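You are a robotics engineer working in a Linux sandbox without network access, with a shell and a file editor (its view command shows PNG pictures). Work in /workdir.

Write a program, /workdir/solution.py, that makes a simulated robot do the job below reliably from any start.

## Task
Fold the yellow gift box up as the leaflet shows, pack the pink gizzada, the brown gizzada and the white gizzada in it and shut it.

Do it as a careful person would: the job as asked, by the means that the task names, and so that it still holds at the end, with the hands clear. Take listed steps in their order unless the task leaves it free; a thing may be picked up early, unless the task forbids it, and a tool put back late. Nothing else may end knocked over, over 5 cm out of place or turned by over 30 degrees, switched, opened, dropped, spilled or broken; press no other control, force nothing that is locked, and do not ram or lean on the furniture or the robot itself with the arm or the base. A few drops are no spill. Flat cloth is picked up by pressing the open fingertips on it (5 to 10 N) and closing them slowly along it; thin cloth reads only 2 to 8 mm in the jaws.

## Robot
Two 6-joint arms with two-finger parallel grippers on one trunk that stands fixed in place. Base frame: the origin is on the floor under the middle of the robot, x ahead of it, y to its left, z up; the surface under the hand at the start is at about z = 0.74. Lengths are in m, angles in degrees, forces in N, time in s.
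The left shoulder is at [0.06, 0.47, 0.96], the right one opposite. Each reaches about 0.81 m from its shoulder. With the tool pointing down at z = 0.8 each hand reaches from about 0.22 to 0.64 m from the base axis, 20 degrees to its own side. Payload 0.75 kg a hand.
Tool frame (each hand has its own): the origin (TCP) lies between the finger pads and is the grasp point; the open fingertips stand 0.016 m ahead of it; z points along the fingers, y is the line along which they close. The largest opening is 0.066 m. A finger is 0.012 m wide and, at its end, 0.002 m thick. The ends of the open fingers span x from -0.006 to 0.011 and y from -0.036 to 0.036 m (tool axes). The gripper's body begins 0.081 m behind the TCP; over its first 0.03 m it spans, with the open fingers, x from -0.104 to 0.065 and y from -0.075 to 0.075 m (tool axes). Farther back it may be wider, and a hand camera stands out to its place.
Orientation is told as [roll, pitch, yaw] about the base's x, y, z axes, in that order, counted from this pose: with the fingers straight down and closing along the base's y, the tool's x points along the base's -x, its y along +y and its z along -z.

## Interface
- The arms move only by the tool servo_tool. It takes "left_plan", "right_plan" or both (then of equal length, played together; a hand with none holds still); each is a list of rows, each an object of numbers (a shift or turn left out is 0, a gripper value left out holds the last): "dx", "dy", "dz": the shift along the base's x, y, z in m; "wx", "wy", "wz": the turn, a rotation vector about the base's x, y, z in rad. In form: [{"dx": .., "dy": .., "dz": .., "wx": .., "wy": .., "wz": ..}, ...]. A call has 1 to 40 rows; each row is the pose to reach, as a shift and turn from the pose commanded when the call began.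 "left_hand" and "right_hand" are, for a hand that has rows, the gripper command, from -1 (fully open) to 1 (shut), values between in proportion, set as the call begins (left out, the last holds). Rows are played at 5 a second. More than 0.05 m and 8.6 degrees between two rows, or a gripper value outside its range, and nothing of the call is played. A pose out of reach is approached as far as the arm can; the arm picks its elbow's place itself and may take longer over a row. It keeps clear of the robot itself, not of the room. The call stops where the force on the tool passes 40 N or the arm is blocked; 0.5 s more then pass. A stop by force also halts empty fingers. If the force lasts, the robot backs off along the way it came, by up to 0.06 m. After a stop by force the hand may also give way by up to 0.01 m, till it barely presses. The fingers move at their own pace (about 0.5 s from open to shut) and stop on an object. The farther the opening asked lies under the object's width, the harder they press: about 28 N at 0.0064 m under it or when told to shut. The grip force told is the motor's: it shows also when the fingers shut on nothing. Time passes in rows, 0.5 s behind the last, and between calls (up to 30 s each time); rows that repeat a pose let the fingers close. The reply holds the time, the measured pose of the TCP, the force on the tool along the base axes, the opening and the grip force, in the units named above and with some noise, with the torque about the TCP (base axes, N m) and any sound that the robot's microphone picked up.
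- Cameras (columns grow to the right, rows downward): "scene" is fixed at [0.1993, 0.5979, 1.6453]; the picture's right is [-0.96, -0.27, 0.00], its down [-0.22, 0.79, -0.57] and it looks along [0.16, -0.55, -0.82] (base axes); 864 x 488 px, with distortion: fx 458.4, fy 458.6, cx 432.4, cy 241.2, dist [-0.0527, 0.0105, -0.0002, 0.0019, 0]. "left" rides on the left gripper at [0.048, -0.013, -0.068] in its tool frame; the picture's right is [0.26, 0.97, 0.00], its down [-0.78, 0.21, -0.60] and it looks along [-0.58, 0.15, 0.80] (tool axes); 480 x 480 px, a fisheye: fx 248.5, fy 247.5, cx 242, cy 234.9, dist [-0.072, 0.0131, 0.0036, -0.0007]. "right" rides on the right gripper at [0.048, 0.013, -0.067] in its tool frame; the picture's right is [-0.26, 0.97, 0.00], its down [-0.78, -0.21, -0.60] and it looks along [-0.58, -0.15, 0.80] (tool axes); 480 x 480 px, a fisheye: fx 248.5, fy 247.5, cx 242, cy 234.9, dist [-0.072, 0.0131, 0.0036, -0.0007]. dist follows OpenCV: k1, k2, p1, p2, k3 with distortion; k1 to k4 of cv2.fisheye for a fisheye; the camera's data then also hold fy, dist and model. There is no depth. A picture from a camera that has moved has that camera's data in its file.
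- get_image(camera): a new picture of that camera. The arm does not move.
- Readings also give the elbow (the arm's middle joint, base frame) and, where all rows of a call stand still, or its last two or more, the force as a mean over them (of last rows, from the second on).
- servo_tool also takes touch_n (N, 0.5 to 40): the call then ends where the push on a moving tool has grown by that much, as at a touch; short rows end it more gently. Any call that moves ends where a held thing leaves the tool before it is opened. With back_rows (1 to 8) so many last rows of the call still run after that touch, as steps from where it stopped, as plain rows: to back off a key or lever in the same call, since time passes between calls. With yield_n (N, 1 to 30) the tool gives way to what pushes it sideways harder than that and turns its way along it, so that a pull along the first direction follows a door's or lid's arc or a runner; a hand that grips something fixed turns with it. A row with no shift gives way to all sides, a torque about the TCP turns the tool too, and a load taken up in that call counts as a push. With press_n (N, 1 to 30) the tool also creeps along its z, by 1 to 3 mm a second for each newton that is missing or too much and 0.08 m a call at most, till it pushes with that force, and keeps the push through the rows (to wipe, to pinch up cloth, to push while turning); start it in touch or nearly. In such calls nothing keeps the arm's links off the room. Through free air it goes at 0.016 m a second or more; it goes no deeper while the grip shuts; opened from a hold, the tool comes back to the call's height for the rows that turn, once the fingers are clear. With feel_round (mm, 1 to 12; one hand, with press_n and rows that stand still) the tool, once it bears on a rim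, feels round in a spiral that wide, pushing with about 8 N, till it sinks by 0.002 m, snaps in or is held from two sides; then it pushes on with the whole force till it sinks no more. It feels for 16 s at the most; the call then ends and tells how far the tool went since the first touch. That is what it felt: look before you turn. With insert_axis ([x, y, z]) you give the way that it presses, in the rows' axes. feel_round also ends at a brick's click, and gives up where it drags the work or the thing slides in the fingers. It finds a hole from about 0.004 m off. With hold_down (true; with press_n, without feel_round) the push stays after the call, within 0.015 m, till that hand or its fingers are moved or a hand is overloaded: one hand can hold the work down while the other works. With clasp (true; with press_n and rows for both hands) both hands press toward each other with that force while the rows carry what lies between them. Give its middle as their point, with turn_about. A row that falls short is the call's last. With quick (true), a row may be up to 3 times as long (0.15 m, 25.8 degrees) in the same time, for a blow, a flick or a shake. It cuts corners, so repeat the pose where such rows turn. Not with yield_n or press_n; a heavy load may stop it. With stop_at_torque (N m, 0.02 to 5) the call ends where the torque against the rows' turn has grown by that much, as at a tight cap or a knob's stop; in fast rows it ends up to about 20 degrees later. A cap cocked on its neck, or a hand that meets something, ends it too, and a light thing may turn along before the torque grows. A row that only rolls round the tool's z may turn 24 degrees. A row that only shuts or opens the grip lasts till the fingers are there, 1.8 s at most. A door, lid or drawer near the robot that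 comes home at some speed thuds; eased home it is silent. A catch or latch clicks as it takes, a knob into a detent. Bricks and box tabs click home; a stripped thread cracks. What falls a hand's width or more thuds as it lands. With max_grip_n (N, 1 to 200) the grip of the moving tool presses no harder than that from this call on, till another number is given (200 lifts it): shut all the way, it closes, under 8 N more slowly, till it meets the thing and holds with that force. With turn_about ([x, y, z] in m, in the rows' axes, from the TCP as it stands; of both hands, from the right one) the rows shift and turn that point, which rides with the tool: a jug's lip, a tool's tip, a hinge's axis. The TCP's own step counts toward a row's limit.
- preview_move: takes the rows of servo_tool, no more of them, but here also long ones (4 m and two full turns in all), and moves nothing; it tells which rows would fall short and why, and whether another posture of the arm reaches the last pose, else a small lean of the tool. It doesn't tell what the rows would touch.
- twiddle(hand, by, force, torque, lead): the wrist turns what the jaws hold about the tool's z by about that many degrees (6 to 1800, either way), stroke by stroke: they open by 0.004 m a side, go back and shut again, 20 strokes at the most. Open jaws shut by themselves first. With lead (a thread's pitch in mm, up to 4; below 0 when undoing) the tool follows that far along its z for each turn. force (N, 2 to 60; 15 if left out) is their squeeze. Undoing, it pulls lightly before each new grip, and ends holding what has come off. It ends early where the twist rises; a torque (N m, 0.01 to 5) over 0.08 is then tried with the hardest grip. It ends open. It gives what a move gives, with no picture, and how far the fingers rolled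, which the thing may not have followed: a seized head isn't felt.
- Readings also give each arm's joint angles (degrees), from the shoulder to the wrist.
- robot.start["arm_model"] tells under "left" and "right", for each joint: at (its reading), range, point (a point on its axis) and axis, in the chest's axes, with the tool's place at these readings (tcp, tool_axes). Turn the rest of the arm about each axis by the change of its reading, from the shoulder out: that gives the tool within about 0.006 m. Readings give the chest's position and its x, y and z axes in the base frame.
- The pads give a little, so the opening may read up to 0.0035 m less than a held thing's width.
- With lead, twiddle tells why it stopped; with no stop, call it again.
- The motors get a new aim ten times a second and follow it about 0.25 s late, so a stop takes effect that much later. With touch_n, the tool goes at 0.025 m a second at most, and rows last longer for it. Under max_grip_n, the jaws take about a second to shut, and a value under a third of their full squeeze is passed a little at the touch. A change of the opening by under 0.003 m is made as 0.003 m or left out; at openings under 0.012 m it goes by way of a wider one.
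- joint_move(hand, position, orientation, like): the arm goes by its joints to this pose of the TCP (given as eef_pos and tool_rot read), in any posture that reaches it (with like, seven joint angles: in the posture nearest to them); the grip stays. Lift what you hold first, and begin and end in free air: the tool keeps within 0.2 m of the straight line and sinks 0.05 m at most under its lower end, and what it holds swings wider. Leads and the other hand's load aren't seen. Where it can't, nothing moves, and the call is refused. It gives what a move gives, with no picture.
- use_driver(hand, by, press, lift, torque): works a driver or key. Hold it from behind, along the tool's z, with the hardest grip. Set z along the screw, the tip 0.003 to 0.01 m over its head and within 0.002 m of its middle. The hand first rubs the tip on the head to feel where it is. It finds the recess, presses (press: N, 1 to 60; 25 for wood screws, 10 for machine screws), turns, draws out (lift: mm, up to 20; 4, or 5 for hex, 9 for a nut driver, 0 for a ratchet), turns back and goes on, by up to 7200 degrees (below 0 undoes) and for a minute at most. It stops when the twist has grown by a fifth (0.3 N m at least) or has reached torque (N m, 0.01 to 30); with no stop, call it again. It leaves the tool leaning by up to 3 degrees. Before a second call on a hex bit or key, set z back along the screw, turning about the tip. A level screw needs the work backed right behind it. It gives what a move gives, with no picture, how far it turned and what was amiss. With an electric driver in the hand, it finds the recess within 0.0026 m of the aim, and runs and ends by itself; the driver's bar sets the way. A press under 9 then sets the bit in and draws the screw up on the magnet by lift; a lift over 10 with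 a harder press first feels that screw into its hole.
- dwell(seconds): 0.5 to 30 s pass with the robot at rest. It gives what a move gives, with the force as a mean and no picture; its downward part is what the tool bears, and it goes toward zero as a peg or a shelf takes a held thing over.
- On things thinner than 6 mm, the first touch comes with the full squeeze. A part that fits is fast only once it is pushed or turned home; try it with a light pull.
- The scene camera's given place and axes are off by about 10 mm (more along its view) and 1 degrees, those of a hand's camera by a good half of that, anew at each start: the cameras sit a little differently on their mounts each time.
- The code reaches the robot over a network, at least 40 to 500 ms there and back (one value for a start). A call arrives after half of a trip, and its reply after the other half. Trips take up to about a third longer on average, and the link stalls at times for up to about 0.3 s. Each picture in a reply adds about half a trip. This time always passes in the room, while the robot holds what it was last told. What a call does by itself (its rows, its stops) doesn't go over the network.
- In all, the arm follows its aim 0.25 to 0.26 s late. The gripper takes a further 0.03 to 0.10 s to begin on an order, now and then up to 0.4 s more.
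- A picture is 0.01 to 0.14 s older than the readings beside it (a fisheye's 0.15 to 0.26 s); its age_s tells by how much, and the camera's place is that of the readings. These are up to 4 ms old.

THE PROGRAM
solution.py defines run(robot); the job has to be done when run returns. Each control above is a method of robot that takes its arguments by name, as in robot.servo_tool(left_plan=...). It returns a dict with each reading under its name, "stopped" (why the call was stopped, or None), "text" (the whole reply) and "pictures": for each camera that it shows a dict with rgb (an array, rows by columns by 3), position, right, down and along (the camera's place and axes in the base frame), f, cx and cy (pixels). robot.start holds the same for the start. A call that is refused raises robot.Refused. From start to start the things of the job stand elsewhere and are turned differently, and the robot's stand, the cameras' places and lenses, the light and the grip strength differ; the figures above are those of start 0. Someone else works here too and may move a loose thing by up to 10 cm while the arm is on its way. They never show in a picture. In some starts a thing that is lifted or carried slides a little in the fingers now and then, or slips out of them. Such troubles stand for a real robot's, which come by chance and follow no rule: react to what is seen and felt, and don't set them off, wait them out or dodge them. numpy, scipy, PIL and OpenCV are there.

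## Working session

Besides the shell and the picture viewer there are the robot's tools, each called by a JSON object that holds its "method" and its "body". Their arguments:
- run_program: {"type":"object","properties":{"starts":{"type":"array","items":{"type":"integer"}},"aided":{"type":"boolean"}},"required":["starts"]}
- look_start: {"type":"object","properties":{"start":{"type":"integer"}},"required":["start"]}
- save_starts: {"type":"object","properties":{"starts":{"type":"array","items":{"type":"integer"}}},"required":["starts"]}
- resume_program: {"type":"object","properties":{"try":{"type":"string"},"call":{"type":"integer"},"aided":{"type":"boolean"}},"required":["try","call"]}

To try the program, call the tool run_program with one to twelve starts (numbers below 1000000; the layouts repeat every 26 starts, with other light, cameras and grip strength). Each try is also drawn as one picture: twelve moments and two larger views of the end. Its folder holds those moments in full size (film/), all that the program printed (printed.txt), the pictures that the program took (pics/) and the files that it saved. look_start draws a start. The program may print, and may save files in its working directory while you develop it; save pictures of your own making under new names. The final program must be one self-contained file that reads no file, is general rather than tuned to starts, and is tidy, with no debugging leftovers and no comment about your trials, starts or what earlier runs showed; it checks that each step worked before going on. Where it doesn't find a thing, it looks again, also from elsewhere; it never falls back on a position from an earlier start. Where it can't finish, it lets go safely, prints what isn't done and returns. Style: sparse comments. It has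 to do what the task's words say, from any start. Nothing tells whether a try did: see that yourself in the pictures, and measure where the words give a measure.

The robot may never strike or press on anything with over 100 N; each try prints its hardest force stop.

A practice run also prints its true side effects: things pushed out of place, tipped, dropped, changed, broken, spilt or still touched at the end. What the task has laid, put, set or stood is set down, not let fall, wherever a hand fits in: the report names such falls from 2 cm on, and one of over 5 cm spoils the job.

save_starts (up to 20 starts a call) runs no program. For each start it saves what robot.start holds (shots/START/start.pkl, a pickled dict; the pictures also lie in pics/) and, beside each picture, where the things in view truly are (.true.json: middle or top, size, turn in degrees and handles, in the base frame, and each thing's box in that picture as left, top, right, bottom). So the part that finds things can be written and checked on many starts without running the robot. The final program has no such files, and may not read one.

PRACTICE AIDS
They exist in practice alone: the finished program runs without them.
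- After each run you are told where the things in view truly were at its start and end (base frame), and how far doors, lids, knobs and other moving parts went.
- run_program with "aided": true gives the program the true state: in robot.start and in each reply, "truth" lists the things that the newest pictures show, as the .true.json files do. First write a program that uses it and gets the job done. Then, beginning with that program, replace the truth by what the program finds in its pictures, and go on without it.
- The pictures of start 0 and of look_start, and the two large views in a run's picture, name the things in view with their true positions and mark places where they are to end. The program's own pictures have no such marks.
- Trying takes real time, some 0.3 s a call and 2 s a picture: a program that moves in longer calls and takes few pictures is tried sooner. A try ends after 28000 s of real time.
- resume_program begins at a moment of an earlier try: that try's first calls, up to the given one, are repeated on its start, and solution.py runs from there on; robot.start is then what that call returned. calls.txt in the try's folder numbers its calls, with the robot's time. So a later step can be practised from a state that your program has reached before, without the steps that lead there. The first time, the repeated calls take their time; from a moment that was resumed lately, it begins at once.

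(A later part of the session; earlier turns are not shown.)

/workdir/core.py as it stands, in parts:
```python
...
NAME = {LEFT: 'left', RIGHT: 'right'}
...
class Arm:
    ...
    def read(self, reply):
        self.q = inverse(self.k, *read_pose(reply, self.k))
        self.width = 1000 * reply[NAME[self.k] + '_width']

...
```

```bash
cd /workdir && sed -n 900,1230p solution.py
```

```text
    def lift_front(self):
        self.pry(NAME, 78, -39, 0, 22, 13)
        self.box.angle['F'] = 9

    def bear_down(self, k, most=26):
        """Presses harder till the fingertips are down at their way."""
        for _ in range(3):
            way = self.arm[k].target()
            short = self.arm[k].pose().p[2] - way.p[2]
            if short < .8 or way.force[2] <= -most:
                break
            self.move({k: way._replace(force=vec(*way.force[:2], max(way.force[2] - 2 * short, -most)))}, rest=2)

    def fold_front(self):
        def way(a, r, deep=0, force=ZERO):
            p = (24, -WALL_Y - r * cos(a) - CARD / 2 * sin(a), CARD / 2 * (1 - cos(a)) + r * sin(a) - deep)
            return self.box.way(RIGHT, p, 0, 3, 40, 33, force)
        start = self.box.angle['F']
        deep = min(WALL * sin(start) - 2, 9)
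        self.travel({RIGHT: way(0, 55, -20)}, 0)
        self.pin(LEFT, 6, 12, 22, 0, 40)
        self.move({RIGHT: [way(0, 55, -2), way(start, WALL, deep)]}, speed=40)
        up = [way(a, WALL, deep, (0, np.interp(a, (30, 90), (8, 6)), 4 * cos(a))) for a in np.linspace(start, 90, 8)]
        over = [way(a, WALL - deep, 0, np.interp(a, (130, 153), (7, 14)) * vec(0, .7 * sin(a), cos(a))) for a in np.linspace(100, 153, 6)]
        self.move({LEFT: self.arm[LEFT].target()._replace(force=self.box.way(LEFT, ZERO, force=(0, -3, -22)).force)})
        self.move({RIGHT: up + over}, speed=40)
        self.wait(6)
        self.move({RIGHT: [way(a, WALL - deep) for a in (150, 130, 110, 90, 70)] + [way(70, 80)]}, speed=50)
        self.raise_hands([LEFT], 60)
        self.park([RIGHT])
        self.box.angle.update(F=90, lfe=-35, rfe=-35)

    def park(self, hands, over=90):
        self.travel({k: self.box.way(k, (190, -45, 100), 0, 0, 15) for k in hands}, over)

    def hold(self, k, lift=0, tip=0, press=0, up=0):
        """The way of a hand that has the front wall between its pads; tip leans the wall outward."""
        return self.box.way(k, (42, -WALL_Y - (14 + up) * sin(tip), (14 + up) * cos(tip) + CARD / 2 + lift), 0, tip, self.lean, force=(0, 0, -press))

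    def clamp(self, k, x, y, lean=32):
        """Takes the front wall, slides the box to x, y, square to the robot, and holds it down."""
        tip = np.clip(90 - self.box.angle['F'], -5, 6)
        if self.holder == k and norm(self.box.place[:2] - (x, y)) < 10:
            return
        if self.holder != k:
            self.unclamp()
            self.lean, self.holder = lean, k
            self.travel({k: self.hold(k, 0, tip, up=46)}, 70, opening=44)
            self.move({k: self.hold(k, 0, tip)}, speed=60)
            self.jaws([k], 0, grip=25, rest=4)
            self.feel(k, 1, 'the front wall')
        self.box.place = vec(x, y, -90)
        self.move({k: [self.hold(k, 0, tip), self.hold(k, press=10)]}, speed=40, turn=15, rest=2)
        self.look()

    def unclamp(self, park=True):
        k, self.holder = self.holder, None
        if k:
            self.move({k: self.hold(k)}, speed=40)
            self.jaws([k], 36)
            self.move({k: self.hold(k, up=55)})
            if park:
                self.park([k])

    def look(self, *hinges):
        return self.observe([k for k in NAME if k != self.holder], hinges)

    def fold_back(self):
        """Hoists the front to get a finger under the wing, and swings the lid over by that, the back wall with it."""
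        self.clamp(LEFT, self.bench, -20, 10)
        box = self.box

        def scoop(x, z, width=30):
            return box.way(RIGHT, (x, 163, z), 90, 50, 0, width / 2)

        def carry(a, press=0, bend=1):
            wing, bearing = np.interp(a, (10, 40, 70, 110, 148), (38, 22, 8, 0, -12)), np.interp(a, (10, 70), (0, 25))
            force = 3.2 * bend * vec(0, -sin(a), cos(a)) - press * vec(0, cos(a), sin(a))
            return box.grasp(RIGHT, 'rw', 116, 163, bearing, force=force, B=a, L=6 * bend * min(a / 30, 1), rw=wing)

        def push(a, z=-1, press=0):
            return box.way(LEFT, box.point('B', (0, WALL_Y + 40, z), B=a), 0, 0, 20, force=(0, 0, -press))
        tip = min(90 - box.angle['F'], 3)
        self.travel({RIGHT: scoop(185, 14, 66)}, 50, opening=66)
        self.move({LEFT: self.hold(LEFT, 25, tip + 10)}, rest=2)
        self.move({RIGHT: [scoop(170, 4, 66), scoop(120, 4, 66)]}, speed=50)
        self.unclamp(park=False)
        self.pin(LEFT, 0, 6, 18, 22, 10, over=70)
        self.move({RIGHT: scoop(124, 14)}, opening=30, speed=30)
        self.move({RIGHT: carry(8, bend=0)}, opening=0, grip=25, speed=30, rest=3)
        self.feel(RIGHT, 1, 'the wing')
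        self.move({RIGHT: [carry(a) for a in np.linspace(20, 86, 6)] + [carry(86, 14)]}, speed=60)
        self.move({LEFT: [box.way(LEFT, p, 0, 22, 10) for p in ((0, 6, CARD), (0, -5, 70), (200, -30, 90))]})
        self.move({RIGHT: [carry(a, np.interp(a, (90, 130), (14, 5))) for a in np.linspace(95, 138, 5)]}, speed=60)
        self.travel({LEFT: push(138, -30)}, 130)
        self.move({LEFT: [push(138, -3), push(146, press=8), push(156, press=14)]}, speed=25)
        self.move({RIGHT: carry(148, bend=0)})
        self.bear_down(LEFT, 30)
        self.wait(8)
        self.move({LEFT: [push(145), push(138, -20)]}, speed=40)
        self.park([LEFT], 130)
        self.move({RIGHT: [carry(a, bend=0) for a in (130, 110, 90)]}, speed=60)
        self.jaws([RIGHT], 30)
        w = self.arm[RIGHT].target()
        self.move({RIGHT: Way(w.p - 50 * w.R[:, 2], w.R)})
        self.park([RIGHT])
        box.angle.update(B=87, rw=3, lbe=-27, rbe=-27)

    def fold_ear(self, k, side):
        """Sweeps an ear round with one finger and pinches it flat against its wall."""
        def way(u, v, width=0):
            lean = np.interp(v, (-52, -12), (48, 56))
            return self.box.way(k, (EAR_X + u, side * (WALL_Y - v), 26), 0, 0, lean, side * width / 2, corner=False)
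        self.travel({k: way(70, -52)}, 0, opening=0)
        self.move({k: [way(46 * cos(a) - 16, 46 * sin(a) - 12) for a in (-60, -40, -20, 0)]}, speed=70)
        self.move({k: [way(u, v, 50) for u, v in ((29, 13), (20, 25), (6, 31), (-10, 31), (-22, 27))]}, opening=50, speed=45)
        self.jaws([k], 0, grip=20, rest=15)
        self.feel(k, 2, 'the ear')
        self.jaws([k], 56)
        self.move({k: way(75, 2)}, speed=80)

    def fold_ears(self, k):
        self.clamp(-k, self.station, -10)
        self.travel({k: self.box.way(k, (215, -60, 75), 0, 0, 45)}, 0)
        for side, ear in zip((-1, 1), parts(k, 'fe', 'be')):
            if self.box.angle[ear] < 80:
                self.fold_ear(k, side)
                self.box.angle[ear] = 96
        self.park([k])

    def raise_side(self, k):
        """Hoists the box to get a finger under the end of the side strip, and stands the strip up."""
        self.clamp(-k, self.station, -10)
        box = self.box

        def hand(p, force=ZERO):
            out = np.interp(p[0], (150, 195), (0, 1))
            return box.way(k, p, 90 - 9 * out, 18, 4 * out - 9, 33, force, corner=False)

        def lift(a, more=0):
            bend = np.clip(a / 3, 0, 5) + more / 2
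            edge = box.point('ri', (211, -5, 0), ro=a, rt=bend, ri=bend)
            total = a + 2 * bend
            slope, deep = max(total, 72), np.interp(total, (45, 85), (14, 15))
            along, normal = vec(cos(total), 0, sin(total)), vec(-sin(total), 0, cos(total))
            force = 1.5 * normal - np.interp(total, (40, 65), (4, 0)) * along
            return hand(edge - deep * vec(cos(slope), 0, sin(slope)), force)

        self.travel({k: hand((232, -5, 12))}, 40, opening=66)
        self.move({-k: self.hold(-k, 20, 4)}, rest=2)
        self.move({k: [hand((225, -5, 2)), hand((206, -5, 2), (-3, 0, 0))]}, speed=30)
        self.move({-k: [self.hold(-k), self.hold(-k, press=12)], k: [lift(8), lift(10)]}, speed=20)
        for a in ((15, 22), (30, 45), (60, 75, 90)):
            self.move({k: [lift(x) for x in a]}, speed=40)
        self.move({k: [lift(90, more) for more in (15, 30, 45)]}, speed=50)
        self.move({k: [hand(p) for p in ((110, -5, 95), (165, -5, 85), (190, -5, 100))]})
        box.angle.update(zip(parts(k, *'oti'), (45, 14, 2)))

    def roll_side(self, k):
        """Rolls the side strip over the ears with one finger, the other following outside the wall."""
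        self.clamp(-k, self.station, -10)
        box, clicks = self.box, self.clicks
        outer, top, inner = map(box.angle.get, parts(k, *'oti'))

        def hand(p, tilt=15, width=48, force=ZERO):
            return box.way(k, p, 90, tilt, -9, -width / 2, force, corner=False)

        def face(a, z=-1):
            return box.point('ri', (197, -5, z), ro=a, rt=top, ri=inner)

        def roll(total):
            rt = np.interp(total, (90, 140, 200, 245, 270), (0, 36, 90, 90, 72))
            p = box.point('ri', (np.interp(total, (205, 240), (197, 203)), -5, -1), ro=90, rt=rt, ri=total - 90 - rt)
            tilt = np.interp(total, (140, 160, 185, 215, 240), (15, 22, 20, 0, -15))
            width = min((110 - p[0]) * cos(tilt) - ((51 if tilt < 0 else p[2]) - p[2]) * sin(tilt), 48) if total > 170 else 48
            return hand(p, tilt, width, 4.5 * vec(-max(sin(total), 0), 0, cos(total))), width

        start = face(outer, -18)
        self.move({k: [hand(vec(start[0] + 5, -5, 110)), hand(start)]}, opening=48)
        self.move({k: [hand(face(a)) for a in np.linspace(outer, 90, 4)] + [roll(a)[0] for a in (140, 160, 170)]}, speed=50)
        for total in (185, 200, 215, 226, 236, 245, 252, 260, 270):
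            way, width = roll(total)
            self.insist({k: way}, opening=width, speed=60, grip=200)
        self.seat_side(k, clicks)

    def pinch_side(self, k, z, press=0):
        return self.box.way(k, (105, -5, z), 90, -3, -9, force=(0, 0, -press), corner=False)

    def seat_side(self, k, clicks):
        """Pinches the double wall and presses it down till its tab clicks into the floor."""
        self.jaws([k], 0, grip=9, rest=5)
        self.move({k: self.pinch_side(k, 17)}, rest=2, turn=15)
        for z, press in ((16, 10), (13, 18), (10, 24), (7, 28)):
            self.move({k: self.pinch_side(k, z, press)}, rest=3)
            if self.clicks > clicks:
                self.latched.add(k)
                break
        self.move({k: self.pinch_side(k, 12)})
        self.jaws([k], 44)
        self.raise_hands([k], 65)
        self.park([k])
        self.box.angle.update(zip(parts(k, 'o', 't', 'i', 'fe', 'be'), (90, 80, 99, 90, 90)))

    def reseat_side(self, k):
        self.clamp(-k, self.station, -10)
        self.travel({k: self.pinch_side(k, 75)}, 0, opening=44)
        self.move({k: self.pinch_side(k, 17)}, speed=60)
        self.seat_side(k, self.clicks)

    def fold_tuck(self, k, end=138):
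        """One hand holds the lid by its side, the other rolls the flap over by its edge."""
        box = self.box

        def way(flap, force=0, up=0):
            p = box.point('T', (30, np.interp(flap, (45, 95), (241.5, 237)), 0), T=flap) + (0, 0, up + max(flap - 90, 0) / 10)
            slant = np.interp(flap, (0, 10, 30, 80, 140), (0, 7, 2, -5, -42))
            return box.way(k, p, 90, 20, 0, force=force * vec(0, -sin(slant), -cos(slant)), corner=False)

        def steady(x, force=ZERO):
            p = box.point('L', (x, WALL_Y + WALL + 60 + (x - 80) * .27, CARD / 2))
            return box.way(-k, p, 0, 0, 75, force=force, corner=False)
        flap = box.angle['T']
        self.travel({-k: steady(165)}, 0, opening=44)
        self.move({-k: steady(80)}, speed=80)
        self.jaws([-k], 0, grip=200, rest=4)
        self.feel(-k, 1, 'the lid')
        self.travel({k: way(flap, 0, 18)}, 215, opening=0)
        self.move({k: [way(flap), way(flap, 12)]}, speed=30, rest=1)
        for a in (8, 16, 30, 50, 70, 95, 115, end, end):
            box.angle['T'] = a
            back = np.interp(a, (8, 30, 90, 135), (4, 3.5, 3, -3))
            self.move({k: way(a, np.interp(a, (16, 30, 60), (13, 9, 6.5))), -k: steady(80, vec(0, back, -3))},
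                      speed=25, firm=NAME if a > 120 else ())
        self.wait(5)
        self.move({k: [way(a, force) for a, force in ((120, 4), (100, 2), (80, 0))] + [way(80, 0, 30)], -k: steady(80)}, speed=50)
        box.angle['T'] = 80
        self.jaws([-k], 30)
        self.move({-k: steady(170)}, speed=80)

    def ridge(self, k, x, ahead=0, up=0, force=ZERO, **angles):
        """A way with the shut fingertips on the crease between the lid and the tuck flap."""
        p = self.box.point('L', (x, WALL_Y + WALL + LID, CARD / 2), **angles) + (0, -ahead, up + CARD / 2)
        return self.box.way(k, p, 90, 20, -5, force=force, corner=False)

    def fold_wing(self, k):
        box = self.box

        def way(u, v, width=0, force=0):
            a = np.degrees(np.arctan2(max(v, 0), u))
            p = box.point('L', (WING_X + u, WALL_Y + WALL + 48, CARD / 2 + v))
            return box.way(k, p, 0, 0, 70, width / 2, force * vec(-sin(a), -cos(a), 0), corner=False)
        self.travel({-k: self.ridge(-k, -30, 3, 20)}, 170, opening=0)
        self.move({-k: [self.ridge(-k, -30, 3), self.ridge(-k, -30, 3, 0, (0, 0, -16))]}, speed=30, rest=1)
        self.travel({k: way(80, -28)}, 0, opening=0)
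        self.move({k: [way(26, -28), way(26, -12)]}, speed=70)
        for u, v in SWEEP:
            self.move({k: way(.85 * u, .88 * v, 50, 2)}, opening=50, speed=45)
        self.move({k: way(-22, 27, 50)}, opening=0, grip=20, rest=5)
        self.wait(1.8)
        self.feel(k, 2, 'the wing')
        self.move({k: way(-22, 18)}, opening=66, grip=200, rest=2)
        self.move({k: way(80, 18)}, speed=80)
        box.angle.update(zip(parts(k, 'w'), [96]))
        self.raise_hands([-k], 25)
        self.park([-k], 175)
        self.park([k], 0)

    def bend_lid(self, k):
        """Bows the lid by its crease, so that it stays half shut."""
        def carry(a):
            return self.ridge(k, 40, 0, 0, (0, -np.interp(a, (0, 30), (2, 0)), -np.interp(a, (0, 15, 45), (12, 9, 3))), L=a)
        start = self.box.angle['L']
        self.park(NAME, 0)
        self.travel({k: self.ridge(k, 40, 0, 20)}, 170, opening=0)
        self.move({k: [self.ridge(k, 40), carry(start)]}, speed=30, rest=1)
        self.move({k: [carry(a) for a in (8, 15, 30, 46, 60, 70, 76) if a > start]}, speed=40)
        self.wait(4)
        self.move({k: [self.ridge(k, 40, L=a) for a in (66, 55, 44)] + [self.ridge(k, 40, 0, 30, L=44)]}, speed=40)
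        self.box.angle['L'] = 44
        self.park([k], 160)

    def shut(self, k):
        """One hand steers the tuck flap behind the front wall as the other presses the lid down."""
        box = self.box

        def press(a, force=0, back=0, off=0):
            """One fingertip is on the lid; the other keeps the box from sliding back."""
            stop = vec(8, WALL_Y + 3, 39)
            span = box.point('L', (-12, WALL_Y + WALL + 47, 0), L=a) - stop
            facing, tilt = np.degrees([np.arctan2(span[0], -span[1]), -np.arcsin(span[2] / norm(span))])
            way = box.way(k, stop + 59 * span / norm(span), facing, tilt, 32, 29.5, (0, -back, -force))
            return way._replace(p=way.p - off * way.R[:, 2] + (0, 0, off / 2))

        def steer(a, flap, force=0, off=0):
            p = box.point('T', (0, WALL_Y + WALL + LID + np.interp(a, (58, 70), (28, 20)), -1), L=a, T=flap)
            return box.way(-k, p + off * vec(1, -.1, .8), -65, 10, 56, force=(0, force, 0), corner=False)
        start, flap = np.clip(box.angle['L'], 46, 56), box.angle['T']
        self.park(NAME, 0)
        self.travel({k: press(start, off=35), -k: steer(start, flap - 15, off=40)}, 130, opening={k: 59, -k: 0})
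        self.move({k: [press(start, off=8), press(start)], -k: steer(start, flap - 15)}, speed=40)
        for a, bent in ((start, flap + 8), (start, 103), (start, 116), (start / 2 + 29, 117), (58, 117), (62, 117), (66, 117), (70, 115), (74, 112)):
            box.angle['L'] = a
            force = (bent - flap) * np.interp(a, (58, 70), (.14, .19))
            self.insist({k: press(a, np.interp(a, (52, 66), (1, 3)), .5 * force), -k: steer(a, bent, force)}, speed=25, firm=NAME)
        self.insist({-k: [steer(74, 85), steer(74, 85, 0, 70)], k: press(74, 3)})
        self.park([-k], 0)
        for a, force in ((80, 6), (86, 8), (91, 10), (91, 16)):
            box.angle['L'] = a
            self.insist({k: press(a, force)}, speed=30, rest=1)
            if self.arm[k].fingertip(1)[2] > box.world(box.point('L', (0, WALL_Y + WALL + 47, 0)))[2] + 6:
                raise Trouble('the tuck flap has caught on the front wall')
        self.wait(4)
        rest = press(91)
        self.insist({k: [rest._replace(p=rest.p + (7, 0, up)) for up in (6, 70)]}, speed=40, opening=66)


HUB = vec(0, 35, 0)
PACK_LEAN = -20
PRESS_POINTS = (135, 0, -135, 0), (135, 0, -65, 150), (45, -76, -45, 220), (0, -74, 0, 220)
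SLIDING = vec(.1, .1, .35)
FACINGS = 90, 60, 30, 0, 120, -30, 150, -60, -90


def side_of(spot):
    return LEFT if spot[1] > 0 else RIGHT


def hub_place(hub):
    return hub - about(2, hub[2]) @ HUB
```

```bash
cd /workdir && sed -n 1230,1511p solution.py; cat build.py; ls runs | tail -12
```

```text
class Packer(Folder):
    def over(self, k, spot, z, facing, lean):
        return BASE.way(k, (-k * spot[1], spot[0], z), facing, 0, lean, corner=False)

    def obstacles(self, name):
        """Points on the box and on the other gizzadas."""
        crust = [(26 * cos(a), 26 * sin(a), 18) for a in range(0, 360, 30)]
        cakes = [vec(*spot, TABLE) + crust for other, spot in self.cakes.items() if other != name]
        return cKDTree(np.concatenate([placed(self.box, RIM, RIM_PANEL), *cakes]))

    def best_facing(self, name, spot, lean):
        """The facing with which a hand comes down on a gizzada's spot most freely, and the room that it has then."""
        k, obstacles = side_of(spot), self.obstacles(name)

        def room(way):
            centres, radii = gripper_balls(way, 66)
            return min(25, self.room(k, way), (obstacles.query(centres)[0] - radii).min() + 5)
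        rooms = [min(room(self.over(k, spot, z, facing, lean)) for z in (7, 50)) for facing in FACINGS]
        return FACINGS[np.argmax(rooms)], max(rooms)

    def spy_cake(self, k, name, spot, reach):
        return find_cakes(self.views([k]), self.clutter(), spot - reach, spot + reach, reach / 60).get(name)

    def pick(self, k, name, lean):
        """Takes a gizzada gently by its crust, after a close look at it."""
        spot = self.cakes.pop(name)
        facing = self.best_facing(name, spot, lean)[0]
        self.travel({k: self.over(k, spot, 42, facing, lean)}, 70, opening=66)
        seen = self.spy_cake(k, name, spot, 60)
        if seen is None or norm(seen - spot) > 15:
            self.move({k: self.over(k, spot, 150, facing, lean)})
            seen = self.spy_cake(k, name, spot, 135) if seen is None else seen
            if seen is not None:
                self.cakes[name] = seen
            raise Trouble(f'the {name} gizzada is no longer where it was')
        self.move({k: [self.over(k, seen, z, facing, lean) for z in (28, 7)]}, speed=50, rest=1)
        self.jaws([k], 36, grip=3.5, rest=7)
        self.move({k: self.over(k, seen, 30, facing, lean)}, speed=50)
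        self.feel_cake(k)

    def feel_cake(self, k):
        if not 39 < self.arm[k].width < 55:
            raise Trouble(f'the {NAME[k]} hand has not got the gizzada')

    def set_down(self, k, way, opening):
        self.move({k: way}, speed=30, rest=1, firm=[k])
        self.feel_cake(k)
        self.jaws([k], opening, grip=200)
        self.raise_hands([k], 34)

    def in_the_way(self, spots):
        """Whether the blank will slide, or a hand will work, at these spots."""
        swept = np.concatenate([placed(changed(self.box, place - self.box.place), RIM, RIM_PANEL)[::3] for place in map(hub_place, self.route(180))])
        return (gap(spots, swept) < 45) | (abs(spots[..., 1]) < 305)

    def awkward(self, name):
        return self.best_facing(name, self.cakes[name], PACK_LEAN)[1] < 6

    def set_aside(self, name):
        k = side_of(self.cakes[name])
        lean = max((PACK_LEAN, -30, -40), key=lambda lean: min(self.best_facing(name, self.cakes[name], lean)[1], 15))
        spots = grid((self.edge + 55, self.right + 45), (620, self.left - 45), 10, 0).reshape(-1, 3)[:, :2]
        others = [(0, 0)] + [spot for other, spot in self.cakes.items() if other != name]
        spots = spots[(k * spots[:, 1] < -320) & ~self.in_the_way(spots) & (gap(spots, others) > 90) & (gap(spots, self.leaflet) > 90)]
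        cost = norm((spots - (450, -345 * k)) * (1, 2)) + 3 * np.maximum(165 - gap(spots, others), 0)
        for spot in spots[np.argsort(cost)]:
            facing, room = self.best_facing(name, spot, lean)
            if min(room, self.best_facing(name, spot, PACK_LEAN)[1]) > 15:
                break
        else:
            raise Trouble(f'there is no room to set the {name} gizzada aside')
        self.pick(k, name, lean)
        self.travel({k: self.over(k, spot, 30, facing, lean)}, 30)
        self.set_down(k, self.over(k, spot, 6, facing, lean), 66)
        self.cakes[name] = spot

    def route(self, most):
        """Places of the flat blank's hub on its way to the bench: to where it can turn freely, round by so much at most, and on."""
        goal, turn = vec(self.bench + HUB[1], 0), wrap(-90 - self.box.yaw)
        pivot = max((goal - (back, 0) for back in range(0, 31, 5)), key=lambda p: min(gap(p, self.leaflet), 230))
        yaw = self.box.yaw + np.clip(turn, -most, most)
        keys = [(*self.box.world(HUB)[:2], self.box.yaw), (*pivot, self.box.yaw), (*pivot, yaw), (*(goal if abs(turn) <= most else pivot), yaw)]
        if abs(turn) < 20:
            del keys[1:3]
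        return np.concatenate([keys[:1]] + [np.linspace(a, b, 2 + int(norm(vec(*b) - a) / 8))[1:] for a, b in zip(keys, keys[1:])])

    def drag_ways(self, k, track, facing, z=CARD, press=0):
        headings = np.gradient(track, axis=0)
        forces = press * (.45 * headings / (norm(headings)[:, None] + 1) - (0, 0, 1))
        return [BASE.way(k, (-k * p[1], p[0], z), facing, 0, 35, force=(-k * f[1], f[0], f[2])) for p, f in zip(track, forces)]

    def drag_plans(self, most):
        """For each pair of points to press on: its merit, the blank's last place, and each hand's track and facing."""
        hubs = self.route(most)
        turn = hubs[-1, 2] - hubs[0, 2]
        leads = hubs + (hubs - hubs[0]) * SLIDING - (0, 0, SLIDING[2] * turn / 2)
        for pair in [vec((s * a, b, 0), (s * c, d, 0))[::order] for a, b, c, d in PRESS_POINTS for s in (-1, 1) for order in (-1, 1)]:
            tracks = {k: np.array([Frame(*lead).world(point - HUB) for lead in leads]) for k, point in zip((LEFT, RIGHT), pair)}
            apart, room, hands = (tracks[LEFT] - tracks[RIGHT])[:, 1].min(), 15, {}
            if apart > 100:
                for k, track in tracks.items():
                    rooms = {facing: min(15, *(self.room(k, way, 0) for way in self.drag_ways(k, track, facing)))
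                             for facing in (0, -15, 15, -30, 30, -45, -60)}
                    room = min(room, max(rooms.values()), track[:, 0].min() - self.edge - 20)
                    hands[k] = track, max(rooms, key=rooms.get)
                yield room + apart / 100 + abs(turn) / 6, hub_place(hubs[-1]), hands

    def drag(self):
        """Slides and turns the flat blank with a fingertip of each hand pressed on it, far apart."""
        _, place, hands = max((plan for most in (42, 28, 14) for plan in self.drag_plans(most)), key=lambda plan: plan[0])
        self.travel({k: self.drag_ways(k, *hands[k], 25)[0] for k in NAME}, 70, opening=0)
        ways = {k: self.drag_ways(k, *hands[k], press=7) for k in NAME}
        self.move({k: [Way(*w[0][:2]), Way(*w[0][:2], vec(0, 0, -5))] for k, w in ways.items()}, speed=40)
        self.move(ways, speed=45, rest=2)
        self.box.place = place
        self.raise_hands(NAME, 40)

    def on_bench(self):
        return norm(self.box.place[:2] - (self.bench, 0)) < 12 and abs(wrap(self.box.yaw + 90)) < 4

    def inside(self, k, x, z, y=3):
        return self.box.way(k, (k * x, y, z), 90, 0, PACK_LEAN, corner=False)

    def passage(self, k, x):
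        """Ways from beside the box, over its wall, to above its inside."""
        return [self.inside(k, k * 180, 72, -25), self.inside(k, x, 72, -15), self.inside(k, x, 66)]

    def slot(self):
        """Where along the box the next gizzada is to go, and where fingers can go down to make room there."""
        taken = sorted(self.packed.values())
        if not taken:
            return -44, -44
        if len(taken) == 2 and taken[1] - taken[0] > 66:
            return 0, np.mean(taken)
        side = -1 if np.mean(taken) > 0 else 1
        return 44 * side, side * max(44, max(side * x for x in taken) + 38)

    def spread(self, slot, entry):
        """Parts the gizzadas in the box with the backs of the fingers."""
        k = LEFT
        self.travel({k: self.inside(k, k * 200, 72, -30)}, 0, opening=0)
        self.move({k: self.passage(k, entry) + [self.inside(k, entry, 36)]})
        self.move({k: [self.inside(k, entry, 11), self.inside(k, slot, 11)]}, speed=40, firm=[k])
        for width in (24, 34, 44, 52):
            self.jaws([k], width, rest=1)
        self.jaws([k], 40)
        self.move({k: self.passage(k, slot)[::-1]})

    def pack(self, name, slot):
        k = side_of(self.cakes[name])
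        self.pick(k, name, PACK_LEAN)
        self.travel({k: self.inside(k, k * 200, 40, -30)}, 30)
        self.move({k: self.passage(k, slot)})
        self.move({k: self.inside(k, slot, 26)}, speed=50, firm=[k])
        self.set_down(k, self.inside(k, slot, CARD + 6), 57)
        self.move({k: self.passage(k, slot)[::-1]})

    def count_cakes(self, views):
        """Notes the gizzadas that lie in the open box."""
        middle = self.box.place[:2]
        found = find_cakes(views, self.leaflet, middle - 105, middle + 105, 1.5, CARD)
        places = {name: self.box.local(vec(*spot, 0)) for name, spot in found.items()}
        self.packed = {name: p[0] for name, p in places.items() if abs(p[0]) < 90 and abs(p[1]) < 40}


# ---------------------------------------------------------------- the job

class Job(Packer):
    task = 'find the things on the table'

    def prepare(self):
        self.synchronise(NAME)
        self.survey(self.calibrate())
        self.packed = {}
        self.bench = max(352, self.edge + 120)
        self.station = max(395, self.edge + 85)

    def next_fold(self):
        angle = self.box.angle
        if not self.latched:
            if angle['F'] < 8:
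                for name in CAKES:
                    if name not in self.cakes:
                        return f'find the {name} gizzada', (), self.seek, name
                    if self.in_the_way(self.cakes[name]) or self.awkward(name):
                        return f'set the {name} gizzada aside', (), self.set_aside, name
                if not self.on_bench():
                    return 'square the blank up', (), self.drag
                return 'lift the front wall', ['F'], self.lift_front
            if angle['F'] < 72:
                return 'fold the front wall', ('F', 'lfe', 'rfe'), self.fold_front
            if angle['B'] < 72:
                return 'fold the back wall', ('B', 'L', 'rw', 'lbe', 'rbe'), self.fold_back
        for k in (RIGHT, LEFT):
            if k not in self.latched and min(map(angle.get, parts(k, 'fe', 'be'))) < 80:
                return f'fold the {NAME[k]} ears in', parts(k, 'fe', 'be'), self.fold_ears, k
        for k in (LEFT, RIGHT):
            strip = parts(k, *'oti')
            if angle[strip[0]] < 25:
                return f'raise the {NAME[k]} side', strip, self.raise_side, k
            if angle[strip[0]] < 72:
                self.latched.discard(k)
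                return f'roll the {NAME[k]} side in', strip, self.roll_side, k
            if k not in self.latched:
                return f'press the {NAME[k]} side home', strip, self.reseat_side, k

    def next_packing(self):
        if self.holder or norm(self.box.place[:2] - (self.station, 20)) > 30 and self.box.angle['T'] < 30:
            return 'stand the box in the middle', (), self.centre
        for name in CAKES:
            if name not in self.packed:
                slot, entry = self.slot()
                if name not in self.cakes:
                    return f'find the {name} gizzada', (), self.seek, name
                if self.awkward(name):
                    return f'set the {name} gizzada aside', (), self.set_aside, name
                if any(abs(x - slot) < 54 for x in self.packed.values()):
                    return f'make room for the {name} gizzada', (), self.spread, slot, entry
                return f'pack the {name} gizzada', (), self.pack, name, slot

    def next_closing(self):
        angle = self.box.angle
        if angle['L'] < 25:
            if angle['T'] < 68:
                return 'fold the tuck flap', 'LT', self.fold_tuck, RIGHT
            for k in NAME:
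                if angle[parts(k, 'w')[0]] < 85:
                    return f'fold the {NAME[k]} wing', parts(k, 'w'), self.fold_wing, k
        if angle['L'] < 37:
            return 'bend the lid', 'LT', self.bend_lid, LEFT
        if angle['L'] < 82:
            return 'shut the lid', 'LT', self.shut, RIGHT

    def centre(self):
        self.clamp(LEFT, self.station, 20)
        self.unclamp()

    def let_go(self):
        """Opens the hands, draws them back along their fingers and lifts them clear."""
        self.holder = None
        for k, arm in self.arm.items():
            now = arm.pose()
            if now.p[2] < TABLE + 195:
                back = now.p - 55 * now.R[:, 2]
                aside = vec(back[0], -k * max(-k * back[1], 170 - k * self.box.place[1]), TABLE + 205)
                with suppress(Trouble):
                    self.move({k: now}, opening=np.clip(arm.width + 14, 28, 66), grip=200, rest=3)
                for p in (back, vec(*back[:2], max(back[2], TABLE + 90)), aside):
                    with suppress(Trouble):
                        self.move({k: Way(p, now.R)}, speed=60)

    def attempt(self, hinges, action, *arguments):
        try:
            action(*arguments)
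        except Trouble as trouble:
            print(f'While trying to {self.task}: {trouble}.')
            self.let_go()
        views = self.look(*hinges)
        if len(self.latched) == 2 and not self.holder and self.box.angle['T'] < 30 and self.box.angle['L'] < 25:
            self.count_cakes(views)

    def work(self):
        attempts = Counter()
        while step := self.next_fold() or self.next_packing() or self.next_closing():
            self.task = step[0]
            attempts[self.task] += 1
            if attempts[self.task] > (15 if step[2] == self.drag else 6):
                raise Trouble('several attempts have failed')
            self.attempt(*step[1:])


def run(robot):
    job = Job(robot)
    try:
        job.prepare()
        job.work()
        print('The box is folded, packed and shut.')
    except Trouble as trouble:
        job.let_go()
        print(f'Not done: could not {job.task} ({trouble}), so the box is not folded, packed and shut.')
import re,sys
out=[]
for f in 'core blank sight eyes ops main'.split():
    s=open(f+'.py').read()
    s=re.sub(r'^from \w+ import \*\n+','',s,flags=re.M)
    s=re.sub(r"    def note\(self, tag=''\):\n        pass\n\n",'',s)
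    s=re.sub(r'^ *self\.note\(.*\)\n','',s,flags=re.M)
    s=re.sub(r"^.*print\(f?'   .*\n",'',s,flags=re.M)
    out.append(s.strip('\n'))
s='\n\n\n'.join(out)+'\n'
head='"""Folds the gift box up, packs the three gizzadas in it and shuts it."""\n'
open(sys.argv[1] if len(sys.argv)>1 else 'solution.py','w').write(head+s)
073_start21
073_start23
073_start24
073_start3
074_start17
075_start17
076_start17
077_start17
078_start28
078_start32
078_start38
078_start49
```

```bash
cd /workdir && ls runs/078_start38 runs/078_start38/film; cat runs/078_start38/printed.txt; cat s.sh; cat devsol.py; cat dev.py | head -150
```

```text
runs/078_start38:
calls.txt
film
film.png
pics
printed.txt
solution.py

runs/078_start38/film:
00_0s.png
01_35s.png
02_77s.png
03_118s.png
04_180s.png
05_254s.png
06_316s.png
07_437s.png
08_599s.png
09_778s.png
10_867s.png
11_1011s.png
While trying to set the brown gizzada aside: the brown gizzada is no longer where it was.
The box is folded, packed and shut.
#!/bin/bash
# step summary of all starts of a run
cd /workdir; for d in runs/${1}_*; do echo "## $d"; grep "==\|While\|Error\|Trouble:\|Not done\|The box is" $d/printed.txt | sed 's/^== //; s/ the / /g; s/ gizzada//g; s/ call / /; s/ t [0-9.]*$//; s/While trying to .*: /!!/' | cut -c1-110 | tr '\n' ';'; echo; done
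import sys; sys.path.insert(0,'/workdir')
from dev import *
def run(robot):
    if robot is None:
        return dry(['j.__dict__.update(packed={},bench=352,station=395,edge=190,left=450,right=-500,cakes=dict(pink=vec(450,335),brown=vec(360,345),white=vec(450,-345)),leaflet=np.linspace((620,-200),(620,200),40)),setattr(j.box,"place",vec(352,0,-90)),j.stand_by(NAME),j.look()','setattr(j,"attempt",lambda *a:(print(j.task),Job.attempt(j,*a))),j.work(),j.spread(0,5),j.reseat_side(LEFT)'],None)
    whole(robot)
import pickle,traceback,sys
from main import *
np.set_printoptions(precision=1,suppress=True,linewidth=200)
SHORT={'front wall':'F','back wall':'B','lid':'L','tuck flap':'T'}
for s in ('left','right'):
    for a,b in (('front ear','fe'),('back ear','be'),('outer wall','o'),('wall top','t'),('inner wall','i'),('lid wing','w')): SHORT[s+' '+a]=s[0]+b
class Spy:
    def __init__(s,robot,n=0): s.r=robot;s.n=n;s.start=robot.start;s.truth=robot.start.get('truth');s.Refused=robot.Refused;s.pics=[]
    def __getattr__(s,name):
        def f(**kw):
            r=getattr(s.r,name)(**kw);s.n+=1;s.truth=r.get('truth',s.truth)
            extra=[l for l in r['text'].split('\n') if not l.startswith(('t:','left_','right_','chest','left joints','right joints','stop'))]
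            if name!='get_image' and (extra or r['stopped']): print('  !!',r['stopped'],str(extra)[:300])
            return r
        return f
REF={'F':((0,-75.5),(0,-51.6)),'B':((0,75.6),(0,51.6)),'L':((0,149.5),(0,99.6)),'T':((0,219.9),(0,199.1))}
for s_,k_ in (('l',-1),('r',1)):
    for n_,c_,p_ in (('fe',(127,-74.1),(105,-76.2)),('be',(127,74.1),(105,76.2)),('w',(114,150.6),(97,148)),('o',(132.5,0),(108.2,0)),('t',(159.8,0),(156.3,0)),('i',(186.3,0),(163.2,0))):
        REF[s_+n_]=((k_*c_[0],c_[1]),(k_*p_[0],p_[1]))
def true_state(t):
    t=t['things'] if isinstance(t,dict) else t
    T={x['name']:x for x in t};b=T['yellow gift box']
    S={SHORT[n[16:]]:x for n,x in T.items() if 'now' in x};A={n:x['now'] for n,x in S.items()}
    miss=set()
    for n in S:
        while (n:=PANELS[n][0])!='floor':
            if n not in A: miss.add(n)
    miss=sorted(miss)
    def f(x):
        F=folded({**dict.fromkeys(HINGES,0),**A,**dict(zip(miss,x[6:]))});R=about(2,x[2])@exp_rot([x[4],x[5],0]);o=vec(x[0],x[1],740+x[3])
        r=[R@(0,0,1.5)+o-1000*vec(*b['centre']),[x[2]-b['yaw']],.3*x[4:6]/(1+10*b['tilt'])*5,x[6:]*.001]
        for n,v in S.items():
            for key,p in zip(('centre','pivot'),REF[n]): r.append(R@(F[n][0]@vec(*p,1.5)+F[n][1])+o-1000*vec(*v[key]))
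        return np.concatenate(r)
    x=least_squares(f,np.r_[1000*vec(*b['centre'][:2]),b['yaw'],0,0,0,np.full(len(miss),45.)]).x
    A.update(zip(miss,x[6:]))
    return x[:3],A,b['tilt'],{n.split()[0]:vec(*x['centre'])*1000 for n,x in T.items() if n.endswith('gizzada')}
def fmt(A): return ' '.join(f'{n}={A[n]:.0f}' for n in sorted(A) if abs(A[n])>.5 or abs(OLD.get(n,0))>1)
CAL22={LEFT:np.r_[.42,.72,-.65,-1.31,3.47,-1.52,11.36,1.67,2.73+1,np.zeros(6)],RIGHT:np.r_[-1.79,.03,0,5.33,-2.35,.62,-8.16,-4.31,.7+1,np.zeros(6)]}
SEEN={};OLD={}
class Dev(Job):
    verbose=True;last=''
    def note(s,tag=''):
        o=f'{s.robot.n} {tag}'
        if s.verbose:
          for k,a in s.arm.items():
            sig=(tuple(a.goal),round(a.width/3))
            if SEEN.get(k)==sig: continue
            SEEN[k]=sig
            p=s.box.local(a.pose().p);e=p-s.box.local(a.target().p)
            o+=f' | {NAME[k][0]} {p.round().astype(int)} e{e.round().astype(int)} w{a.width:.0f} g{s.reply[NAME[k]+"_finger_force"]:.0f}'
        if s.robot.truth:
            x,A,tilt,G=true_state(s.robot.truth)
            for n,g in G.items():
                if norm(g-OLD.get(n,g+9))>.7: o+=f' | {n} {s.box.local(g)}'
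                OLD[n]=g
            d=s.box.local(np.r_[x[:2],TABLE])[:2]
            o+=f' | box d{d} {wrap(x[2]-s.box.yaw):.1f} {"tilt %s "%tilt if tilt else ""}{fmt({n:v for n,v in A.items() if abs(v-OLD.get(n,0))>1.2 or not tag})}';OLD.update({n:v for n,v in A.items() if abs(v-OLD.get(n,0))>1.2})
        print(o,flush=True)
    def play(s,rows,options):
        import geo
        c={}
        if s.verbose:
          n=max(map(len,rows.values()));W=s._ways[:] if 0 else None
          for i in sorted(set(list(range(0,n,1 if s.free else 2))+[n-1])):
            h={}
            for k,a in s.arm.items():
                w=a.width if NAME[k]+'_hand' not in options else 33*(1-options[NAME[k]+'_hand'])
                h[k]=(s._aimed[k][min(i,len(s._aimed[k])-1)] if k in rows and s._aimed[k] else a.target(),w)
            for key,v in geo.clear(s.box,h,leaf=s.leaflet[:,0].min()+20-s.box.place[0]).items(): c[key]=min(v,c.get(key,1e9))
          c={k:v for k,v in c.items() if s.free and v<4 and not k.endswith('floor') or not ('.f' in k.split('/')[0] and '.' not in k.split('/')[1] and k.split('/')[1] not in('table','leaflet'))}
          t=geo.worst(c,s.margin)
          if t and t!=Dev.last: print('   ~',s.robot.n+1,t)
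          Dev.last=t
        for k in rows: del s._aimed[k][:len(rows[k])]
        s.send(rows,options)
    def send(s,rows,options): Job.play(s,rows,options)
    margin=8;free=False
    def travel(s,*a,**kw):
        s.free=True
        try: super().travel(*a,**kw)
        finally: del s.free
    def move(s,*a,**kw):
        s._aimed={k:[] for k in NAME}
        for k,arm in s.arm.items(): arm.aim=(lambda k,arm:lambda w:(s._aimed[k].append(w),Arm.aim(arm,w))[1])(k,arm)
        try: super().move(*a,**kw)
        except Slipped: raise
        except Trouble:
            for k,p in a[0].items():
                for w in (p if isinstance(p,list) else [p]): print('    q',NAME[k],s.arm[k].solve(w).round())
            raise
        finally:
            for arm in s.arm.values(): del arm.aim
    def observe(s,hands,hinges):
        views=super().observe(hands,hinges)
        if s.robot.truth:
            x,A,tilt,G=true_state(s.robot.truth)
            print('   seen',s.box.place,' '.join(f'{n}={s.box.angle[n]:.0f}/{A.get(n,np.nan):.0f}' for n in HINGES if n in hinges or abs(A.get(n,np.nan)-s.box.angle[n])>3))
        return views
    def shot(s,c='scene'): return s.robot.get_image(camera=c)
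    def view(s,k):
        v=super().view(k)
        pickle.dump(dict(k=k,n=s.robot.n,picture=v.picture,arms=s.arm,box=s.box,truth=s.robot.truth),open(f'view{s.robot.n:03d}.pkl','wb'))
        return v
class Truthy(Dev):
    def track(s,*a,**kw):
        x,A,_,G=true_state(s.robot.truth);s.box.place=x;s.box.angle.update(A);s.cakes=G
def drive(robot,stages,resume=None,cls=Truthy):
    if robot is None: return dry(stages,resume)
    spy=Spy(robot,resume[1] if resume else 0);job=cls.__new__(cls) if resume else cls(spy);job.robot=spy;hist={}
    try:
        if resume:
            hist=pickle.load(open(f'/workdir/runs/{resume[0]}/hist.pkl','rb'));hist={n:v for n,v in hist.items() if n<=resume[1]}
            job.__dict__.update(pickle.loads(hist[resume[1]]))
        else:
            pass
            if cls is Truthy:
                for k in NAME: job.arm[k].errors=CAL22[k]
                job.track()
        for st in stages:
            eval(st,dict(globals(),j=job)) if isinstance(st,str) else st(job)
            hist[spy.n]=pickle.dumps({k:v for k,v in job.__dict__.items() if k!='robot'})
            print('== done',st if isinstance(st,str) else st.__name__,'call',spy.n,'t',job.reply['t'])
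    except Exception:
        print(traceback.format_exc()[-700:])
        try: job.note('exc')
        except Exception: pass
    finally: pickle.dump(hist,open('hist.pkl','wb'));print('\n'*3+' '*3000)
def tips(j,k):
    a=j.arm[k];p,R=a.pose()[:2]
    return [min((j.box.local(p+R@vec(x,s*k*a.width/2,0)) for x in(-6,6)),key=lambda v:v[2]) for s in(-1,1)]
class FakeRobot:
    n=0;truth=None
class Dry(Dev):
    def view(s,k): pass
    def observe(s,hands,hinges): s.travel({k: Frame(*s.box.place[:2],-90).way(k,LOOKOUTS[0][0],0,0,LOOKOUTS[0][1]) for k in hands},0,opening=66)
    def spy_cake(s,k,name,spot,r): return spot
    def track(s,*a,**kw): pass
    def note(s,tag=''): pass
    def wait(s,t): pass
    def feel(s,*a): pass
    def count_cakes(s,v): s.packed={n:x for n,x in zip(CAKES,(-59,59,0)) if n not in s.cakes}
    def seat_side(s,k,c): super().seat_side(k,-1)
    def shot(s,c=0): pass
    def send(s,rows,options):
        s.robot.n+=1
        for k in rows:
            a=s.arm[k];a.q=a.goal;a.command=rows[k][-1]
            if NAME[k]+'_hand' in options: a.width=33*(1-options[NAME[k]+'_hand'])+10*(options.get('max_grip_n')==3.5)
def dry(stages,resume):
```

View /workdir/runs/078_start38/film.png

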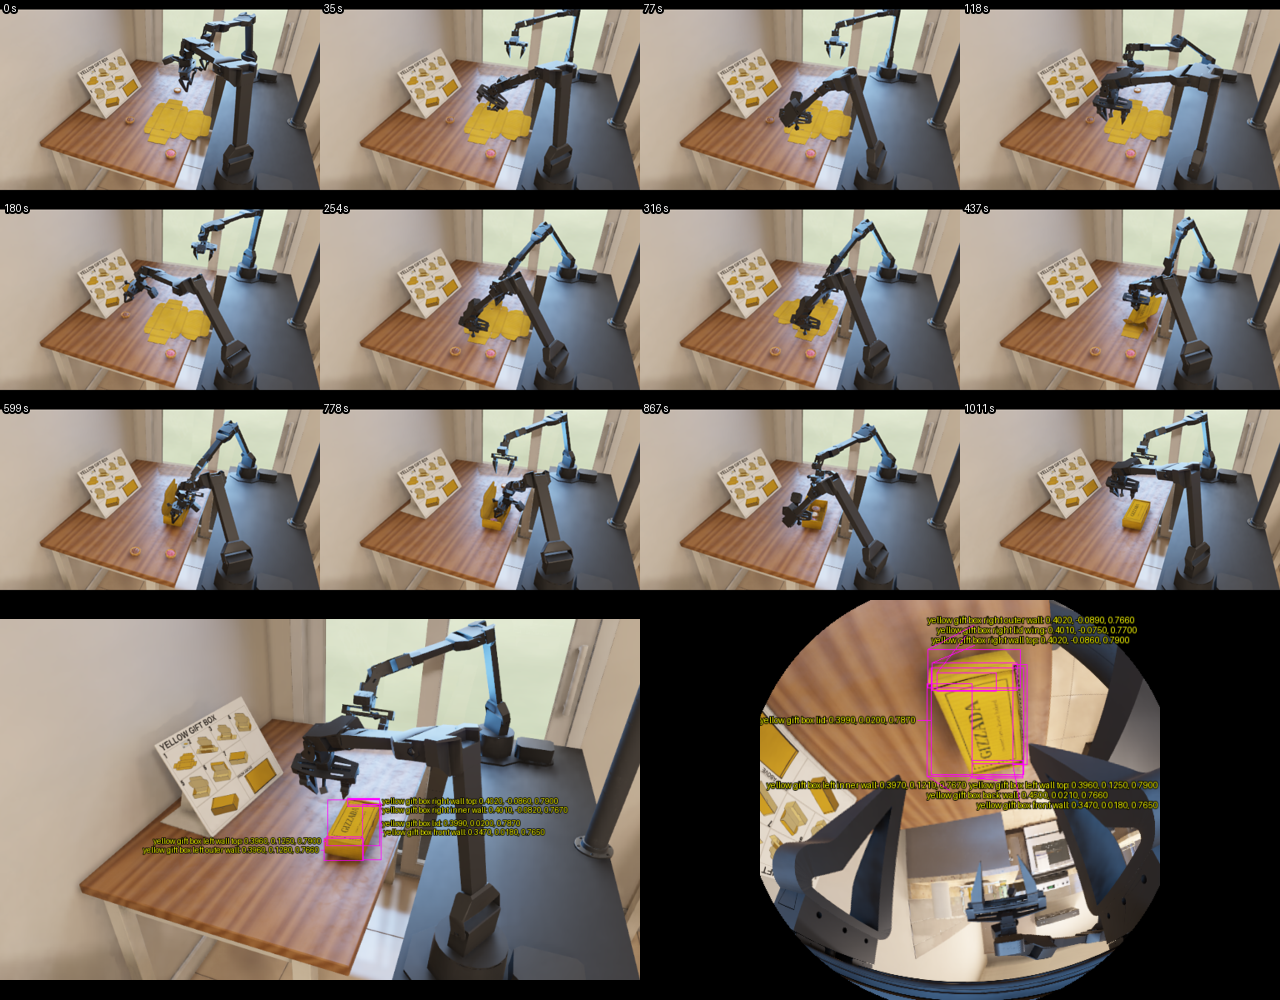

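```bash
cd /workdir && grep -n "SWEEP\|(29, 13)" *.py | grep -v "^solution\|^built"; sed -n 1,12p ops.py; grep -n "def fold_ear(" -A16 ops.py; sed -n 150,220p dev.py; python3 -m pyflakes solution.py 2>&1 | head; awk 'length>135' solution.py | wc -l
```

```text
ops.py:7:SWEEP = (29, 13), (20, 25), (6, 31), (-10, 31), (-22, 27)
ops.py:199:        self.move({k: [way(u, v, 50) for u, v in ((29, 13), (20, 25), (6, 31), (-10, 31), (-22, 27))]}, opening=50, speed=45)
ops.py:362:        for u, v in SWEEP:
from eyes import *

def parts(k, *names):
    return [NAME[k][0] + name for name in names]


SWEEP = (29, 13), (20, 25), (6, 31), (-10, 31), (-22, 27)


class Folder(Eyes):
    def __init__(self, robot):
        super().__init__(robot)
191:    def fold_ear(self, k, side):
192-        """Sweeps an ear round with one finger and pinches it flat against its wall."""
193-        def way(u, v, width=0):
194-            lean = np.interp(v, (-52, -12), (48, 56))
195-            return self.box.way(k, (EAR_X + u, side * (WALL_Y - v), 26), 0, 0, lean, side * width / 2, corner=False)
196-        self.travel({k: way(70, -52)}, 0, opening=0)
197-        self.move({k: [way(46 * cos(a) - 16, 46 * sin(a) - 12) for a in (-60, -40, -20, 0)]}, speed=70)
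198-        self.note('swept')
199-        self.move({k: [way(u, v, 50) for u, v in ((29, 13), (20, 25), (6, 31), (-10, 31), (-22, 27))]}, opening=50, speed=45)
200-        self.note('round')
201-        self.jaws([k], 0, grip=20, rest=15)
202-        self.note('pinched')
203-        self.feel(k, 2, 'the ear')
204-        self.jaws([k], 56)
205-        self.note('open')
206-        self.move({k: way(75, 2)}, speed=80)
207-        self.note('free')
def dry(stages,resume):
    if resume:
        job=Dry.__new__(Dry);job.robot=FakeRobot();job.robot.n=resume[1]
        job.__dict__.update(pickle.loads(pickle.load(open(f'/workdir/runs/{resume[0]}/hist.pkl','rb'))[resume[1]]))
    else:
        r=FakeRobot();r.start=pickle.load(open('/workdir/shots/22/start.pkl','rb'));job=Dry(r)
    for st in stages:
        eval(st,dict(globals(),j=job)) if isinstance(st,str) else st(job)
        print('== dry',st if isinstance(st,str) else st.__name__,job.robot.n)
    return job
def need(ok): assert ok

def whole(robot,resume=None,pre=(),stop=None):
    spy=Spy(robot,resume[1] if resume else 0);job=Dev.__new__(Dev) if resume else Dev(spy);job.robot=spy;hist={}
    def save(tag):
        hist[spy.n]=pickle.dumps({k:v for k,v in job.__dict__.items() if k not in('robot','attempt')})
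        print('==',tag,'call',spy.n,'t',job.reply['t'],flush=True)
    def attempt(*a):
        save(job.task)
        if stop and stop in job.task: raise SystemExit
        Job.attempt(job,*a)
    try:
        if resume:
            hist=pickle.load(open(f'/workdir/runs/{resume[0]}/hist.pkl','rb'));hist={n:v for n,v in hist.items() if n<=resume[1]}
            job.__dict__.update(pickle.loads(hist[resume[1]]))
        else: job.prepare();job.note()
        for st in pre: eval(st,dict(globals(),j=job))
        job.attempt=attempt
        job.work();save('SUCCESS');job.note()
    except SystemExit: pass
    except Exception:
        print('== FAILED',traceback.format_exc()[-500:])
        try: job.note('exc')
        except Exception: pass
    finally: pickle.dump(hist,open('hist.pkl','wb'));print('\n'*3+' '*3000)
python3.13: No module named pyflakes
6
```

```bash
cd /workdir && python3 - <<'E'
import re
def sub(f,a,b):
    s=open(f).read(); assert s.count(a)==1,(f,a,s.count(a)); open(f,'w').write(s.replace(a,b))
sub('ops.py','''from eyes import *

def parts(k, *names):
    return [NAME[k][0] + name for name in names]


SWEEP = (29, 13), (20, 25), (6, 31), (-10, 31), (-22, 27)
''','''from eyes import *

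# ---------------------------------------------------------------- folding

# a fingertip's way round a flap's crease: outward from it, and into the box
SWEEP = (29, 13), (20, 25), (6, 31), (-10, 31), (-22, 27)


def parts(k, *names):
    return [NAME[k][0] + name for name in names]
''')
sub('ops.py','for u, v in ((29, 13), (20, 25), (6, 31), (-10, 31), (-22, 27))]','for u, v in SWEEP]')
E
grep -n "^# ---\|^BASE\|^HUB\|INNER\|TOP\b\|SIDE_X\|^import\|^from\|least_squares" core.py blank.py sight.py eyes.py ops.py main.py; awk 'length>135 {print FILENAME": "FNR": "length}' solution.py; python3 - <<'E'
import ast,re
s=open('/workdir/solution.py').read()
t=ast.parse(s)
names=set()
for n in ast.walk(t):
    if isinstance(n,(ast.FunctionDef,ast.ClassDef)): names.add(n.name)
    if isinstance(n,ast.Name) and isinstance(n.ctx,ast.Store): names.add(n.id)
    if isinstance(n,ast.alias): names.add(n.asname or n.name)
    if isinstance(n,ast.arg): names.add(n.arg)
    if isinstance(n,ast.Attribute) and isinstance(n.ctx,ast.Store): names.add(n.attr)
for n in sorted(names):
    if len(re.findall(r'\b'+n+r'\b',s))<2: print('unused',n)
E
```

```text
core.py:1:from collections import Counter, namedtuple
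core.py:2:from contextlib import suppress
core.py:4:import cv2
core.py:5:import numpy as np
core.py:6:from scipy.optimize import least_squares
core.py:7:from scipy.spatial import cKDTree
core.py:8:from scipy.spatial.transform import Rotation
core.py:24:# ---------------------------------------------------------------- geometry (mm, degrees, N)
core.py:61:# ---------------------------------------------------------------- arms
blank.py:1:from core import *
blank.py:3:# ---------------------------------------------------------------- the box (x along it, y toward the lid)
blank.py:6:WALL_Y, SIDE_X, EAR_X, WING_X, WALL, LID, TOP, INNER = 51.6, 108.2, 105., 97., 48., 99.5, 6.9, 46.
sight.py:1:from blank import *
sight.py:3:# ---------------------------------------------------------------- pictures
sight.py:245:# ---------------------------------------------------------------- the table and what else is on it
sight.py:248:CAKE_TOP = 15.5
sight.py:273:    points = grid(low, high, step, height + CAKE_TOP)
eyes.py:1:from sight import *
eyes.py:3:BASE = Frame(0, 0, -90)
ops.py:1:from eyes import *
ops.py:3:# ---------------------------------------------------------------- folding
main.py:1:from ops import *
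main.py:3:HUB = vec(0, 35, 0)
main.py:191:# ---------------------------------------------------------------- the job
solution.py: 331: 136
solution.py: 924: 138
solution.py: 938: 149
solution.py: 1201: 149
solution.py: 1284: 149
solution.py: 1313: 144
unused INNER
unused SIDE_X
unused TOP
unused least_squares
```

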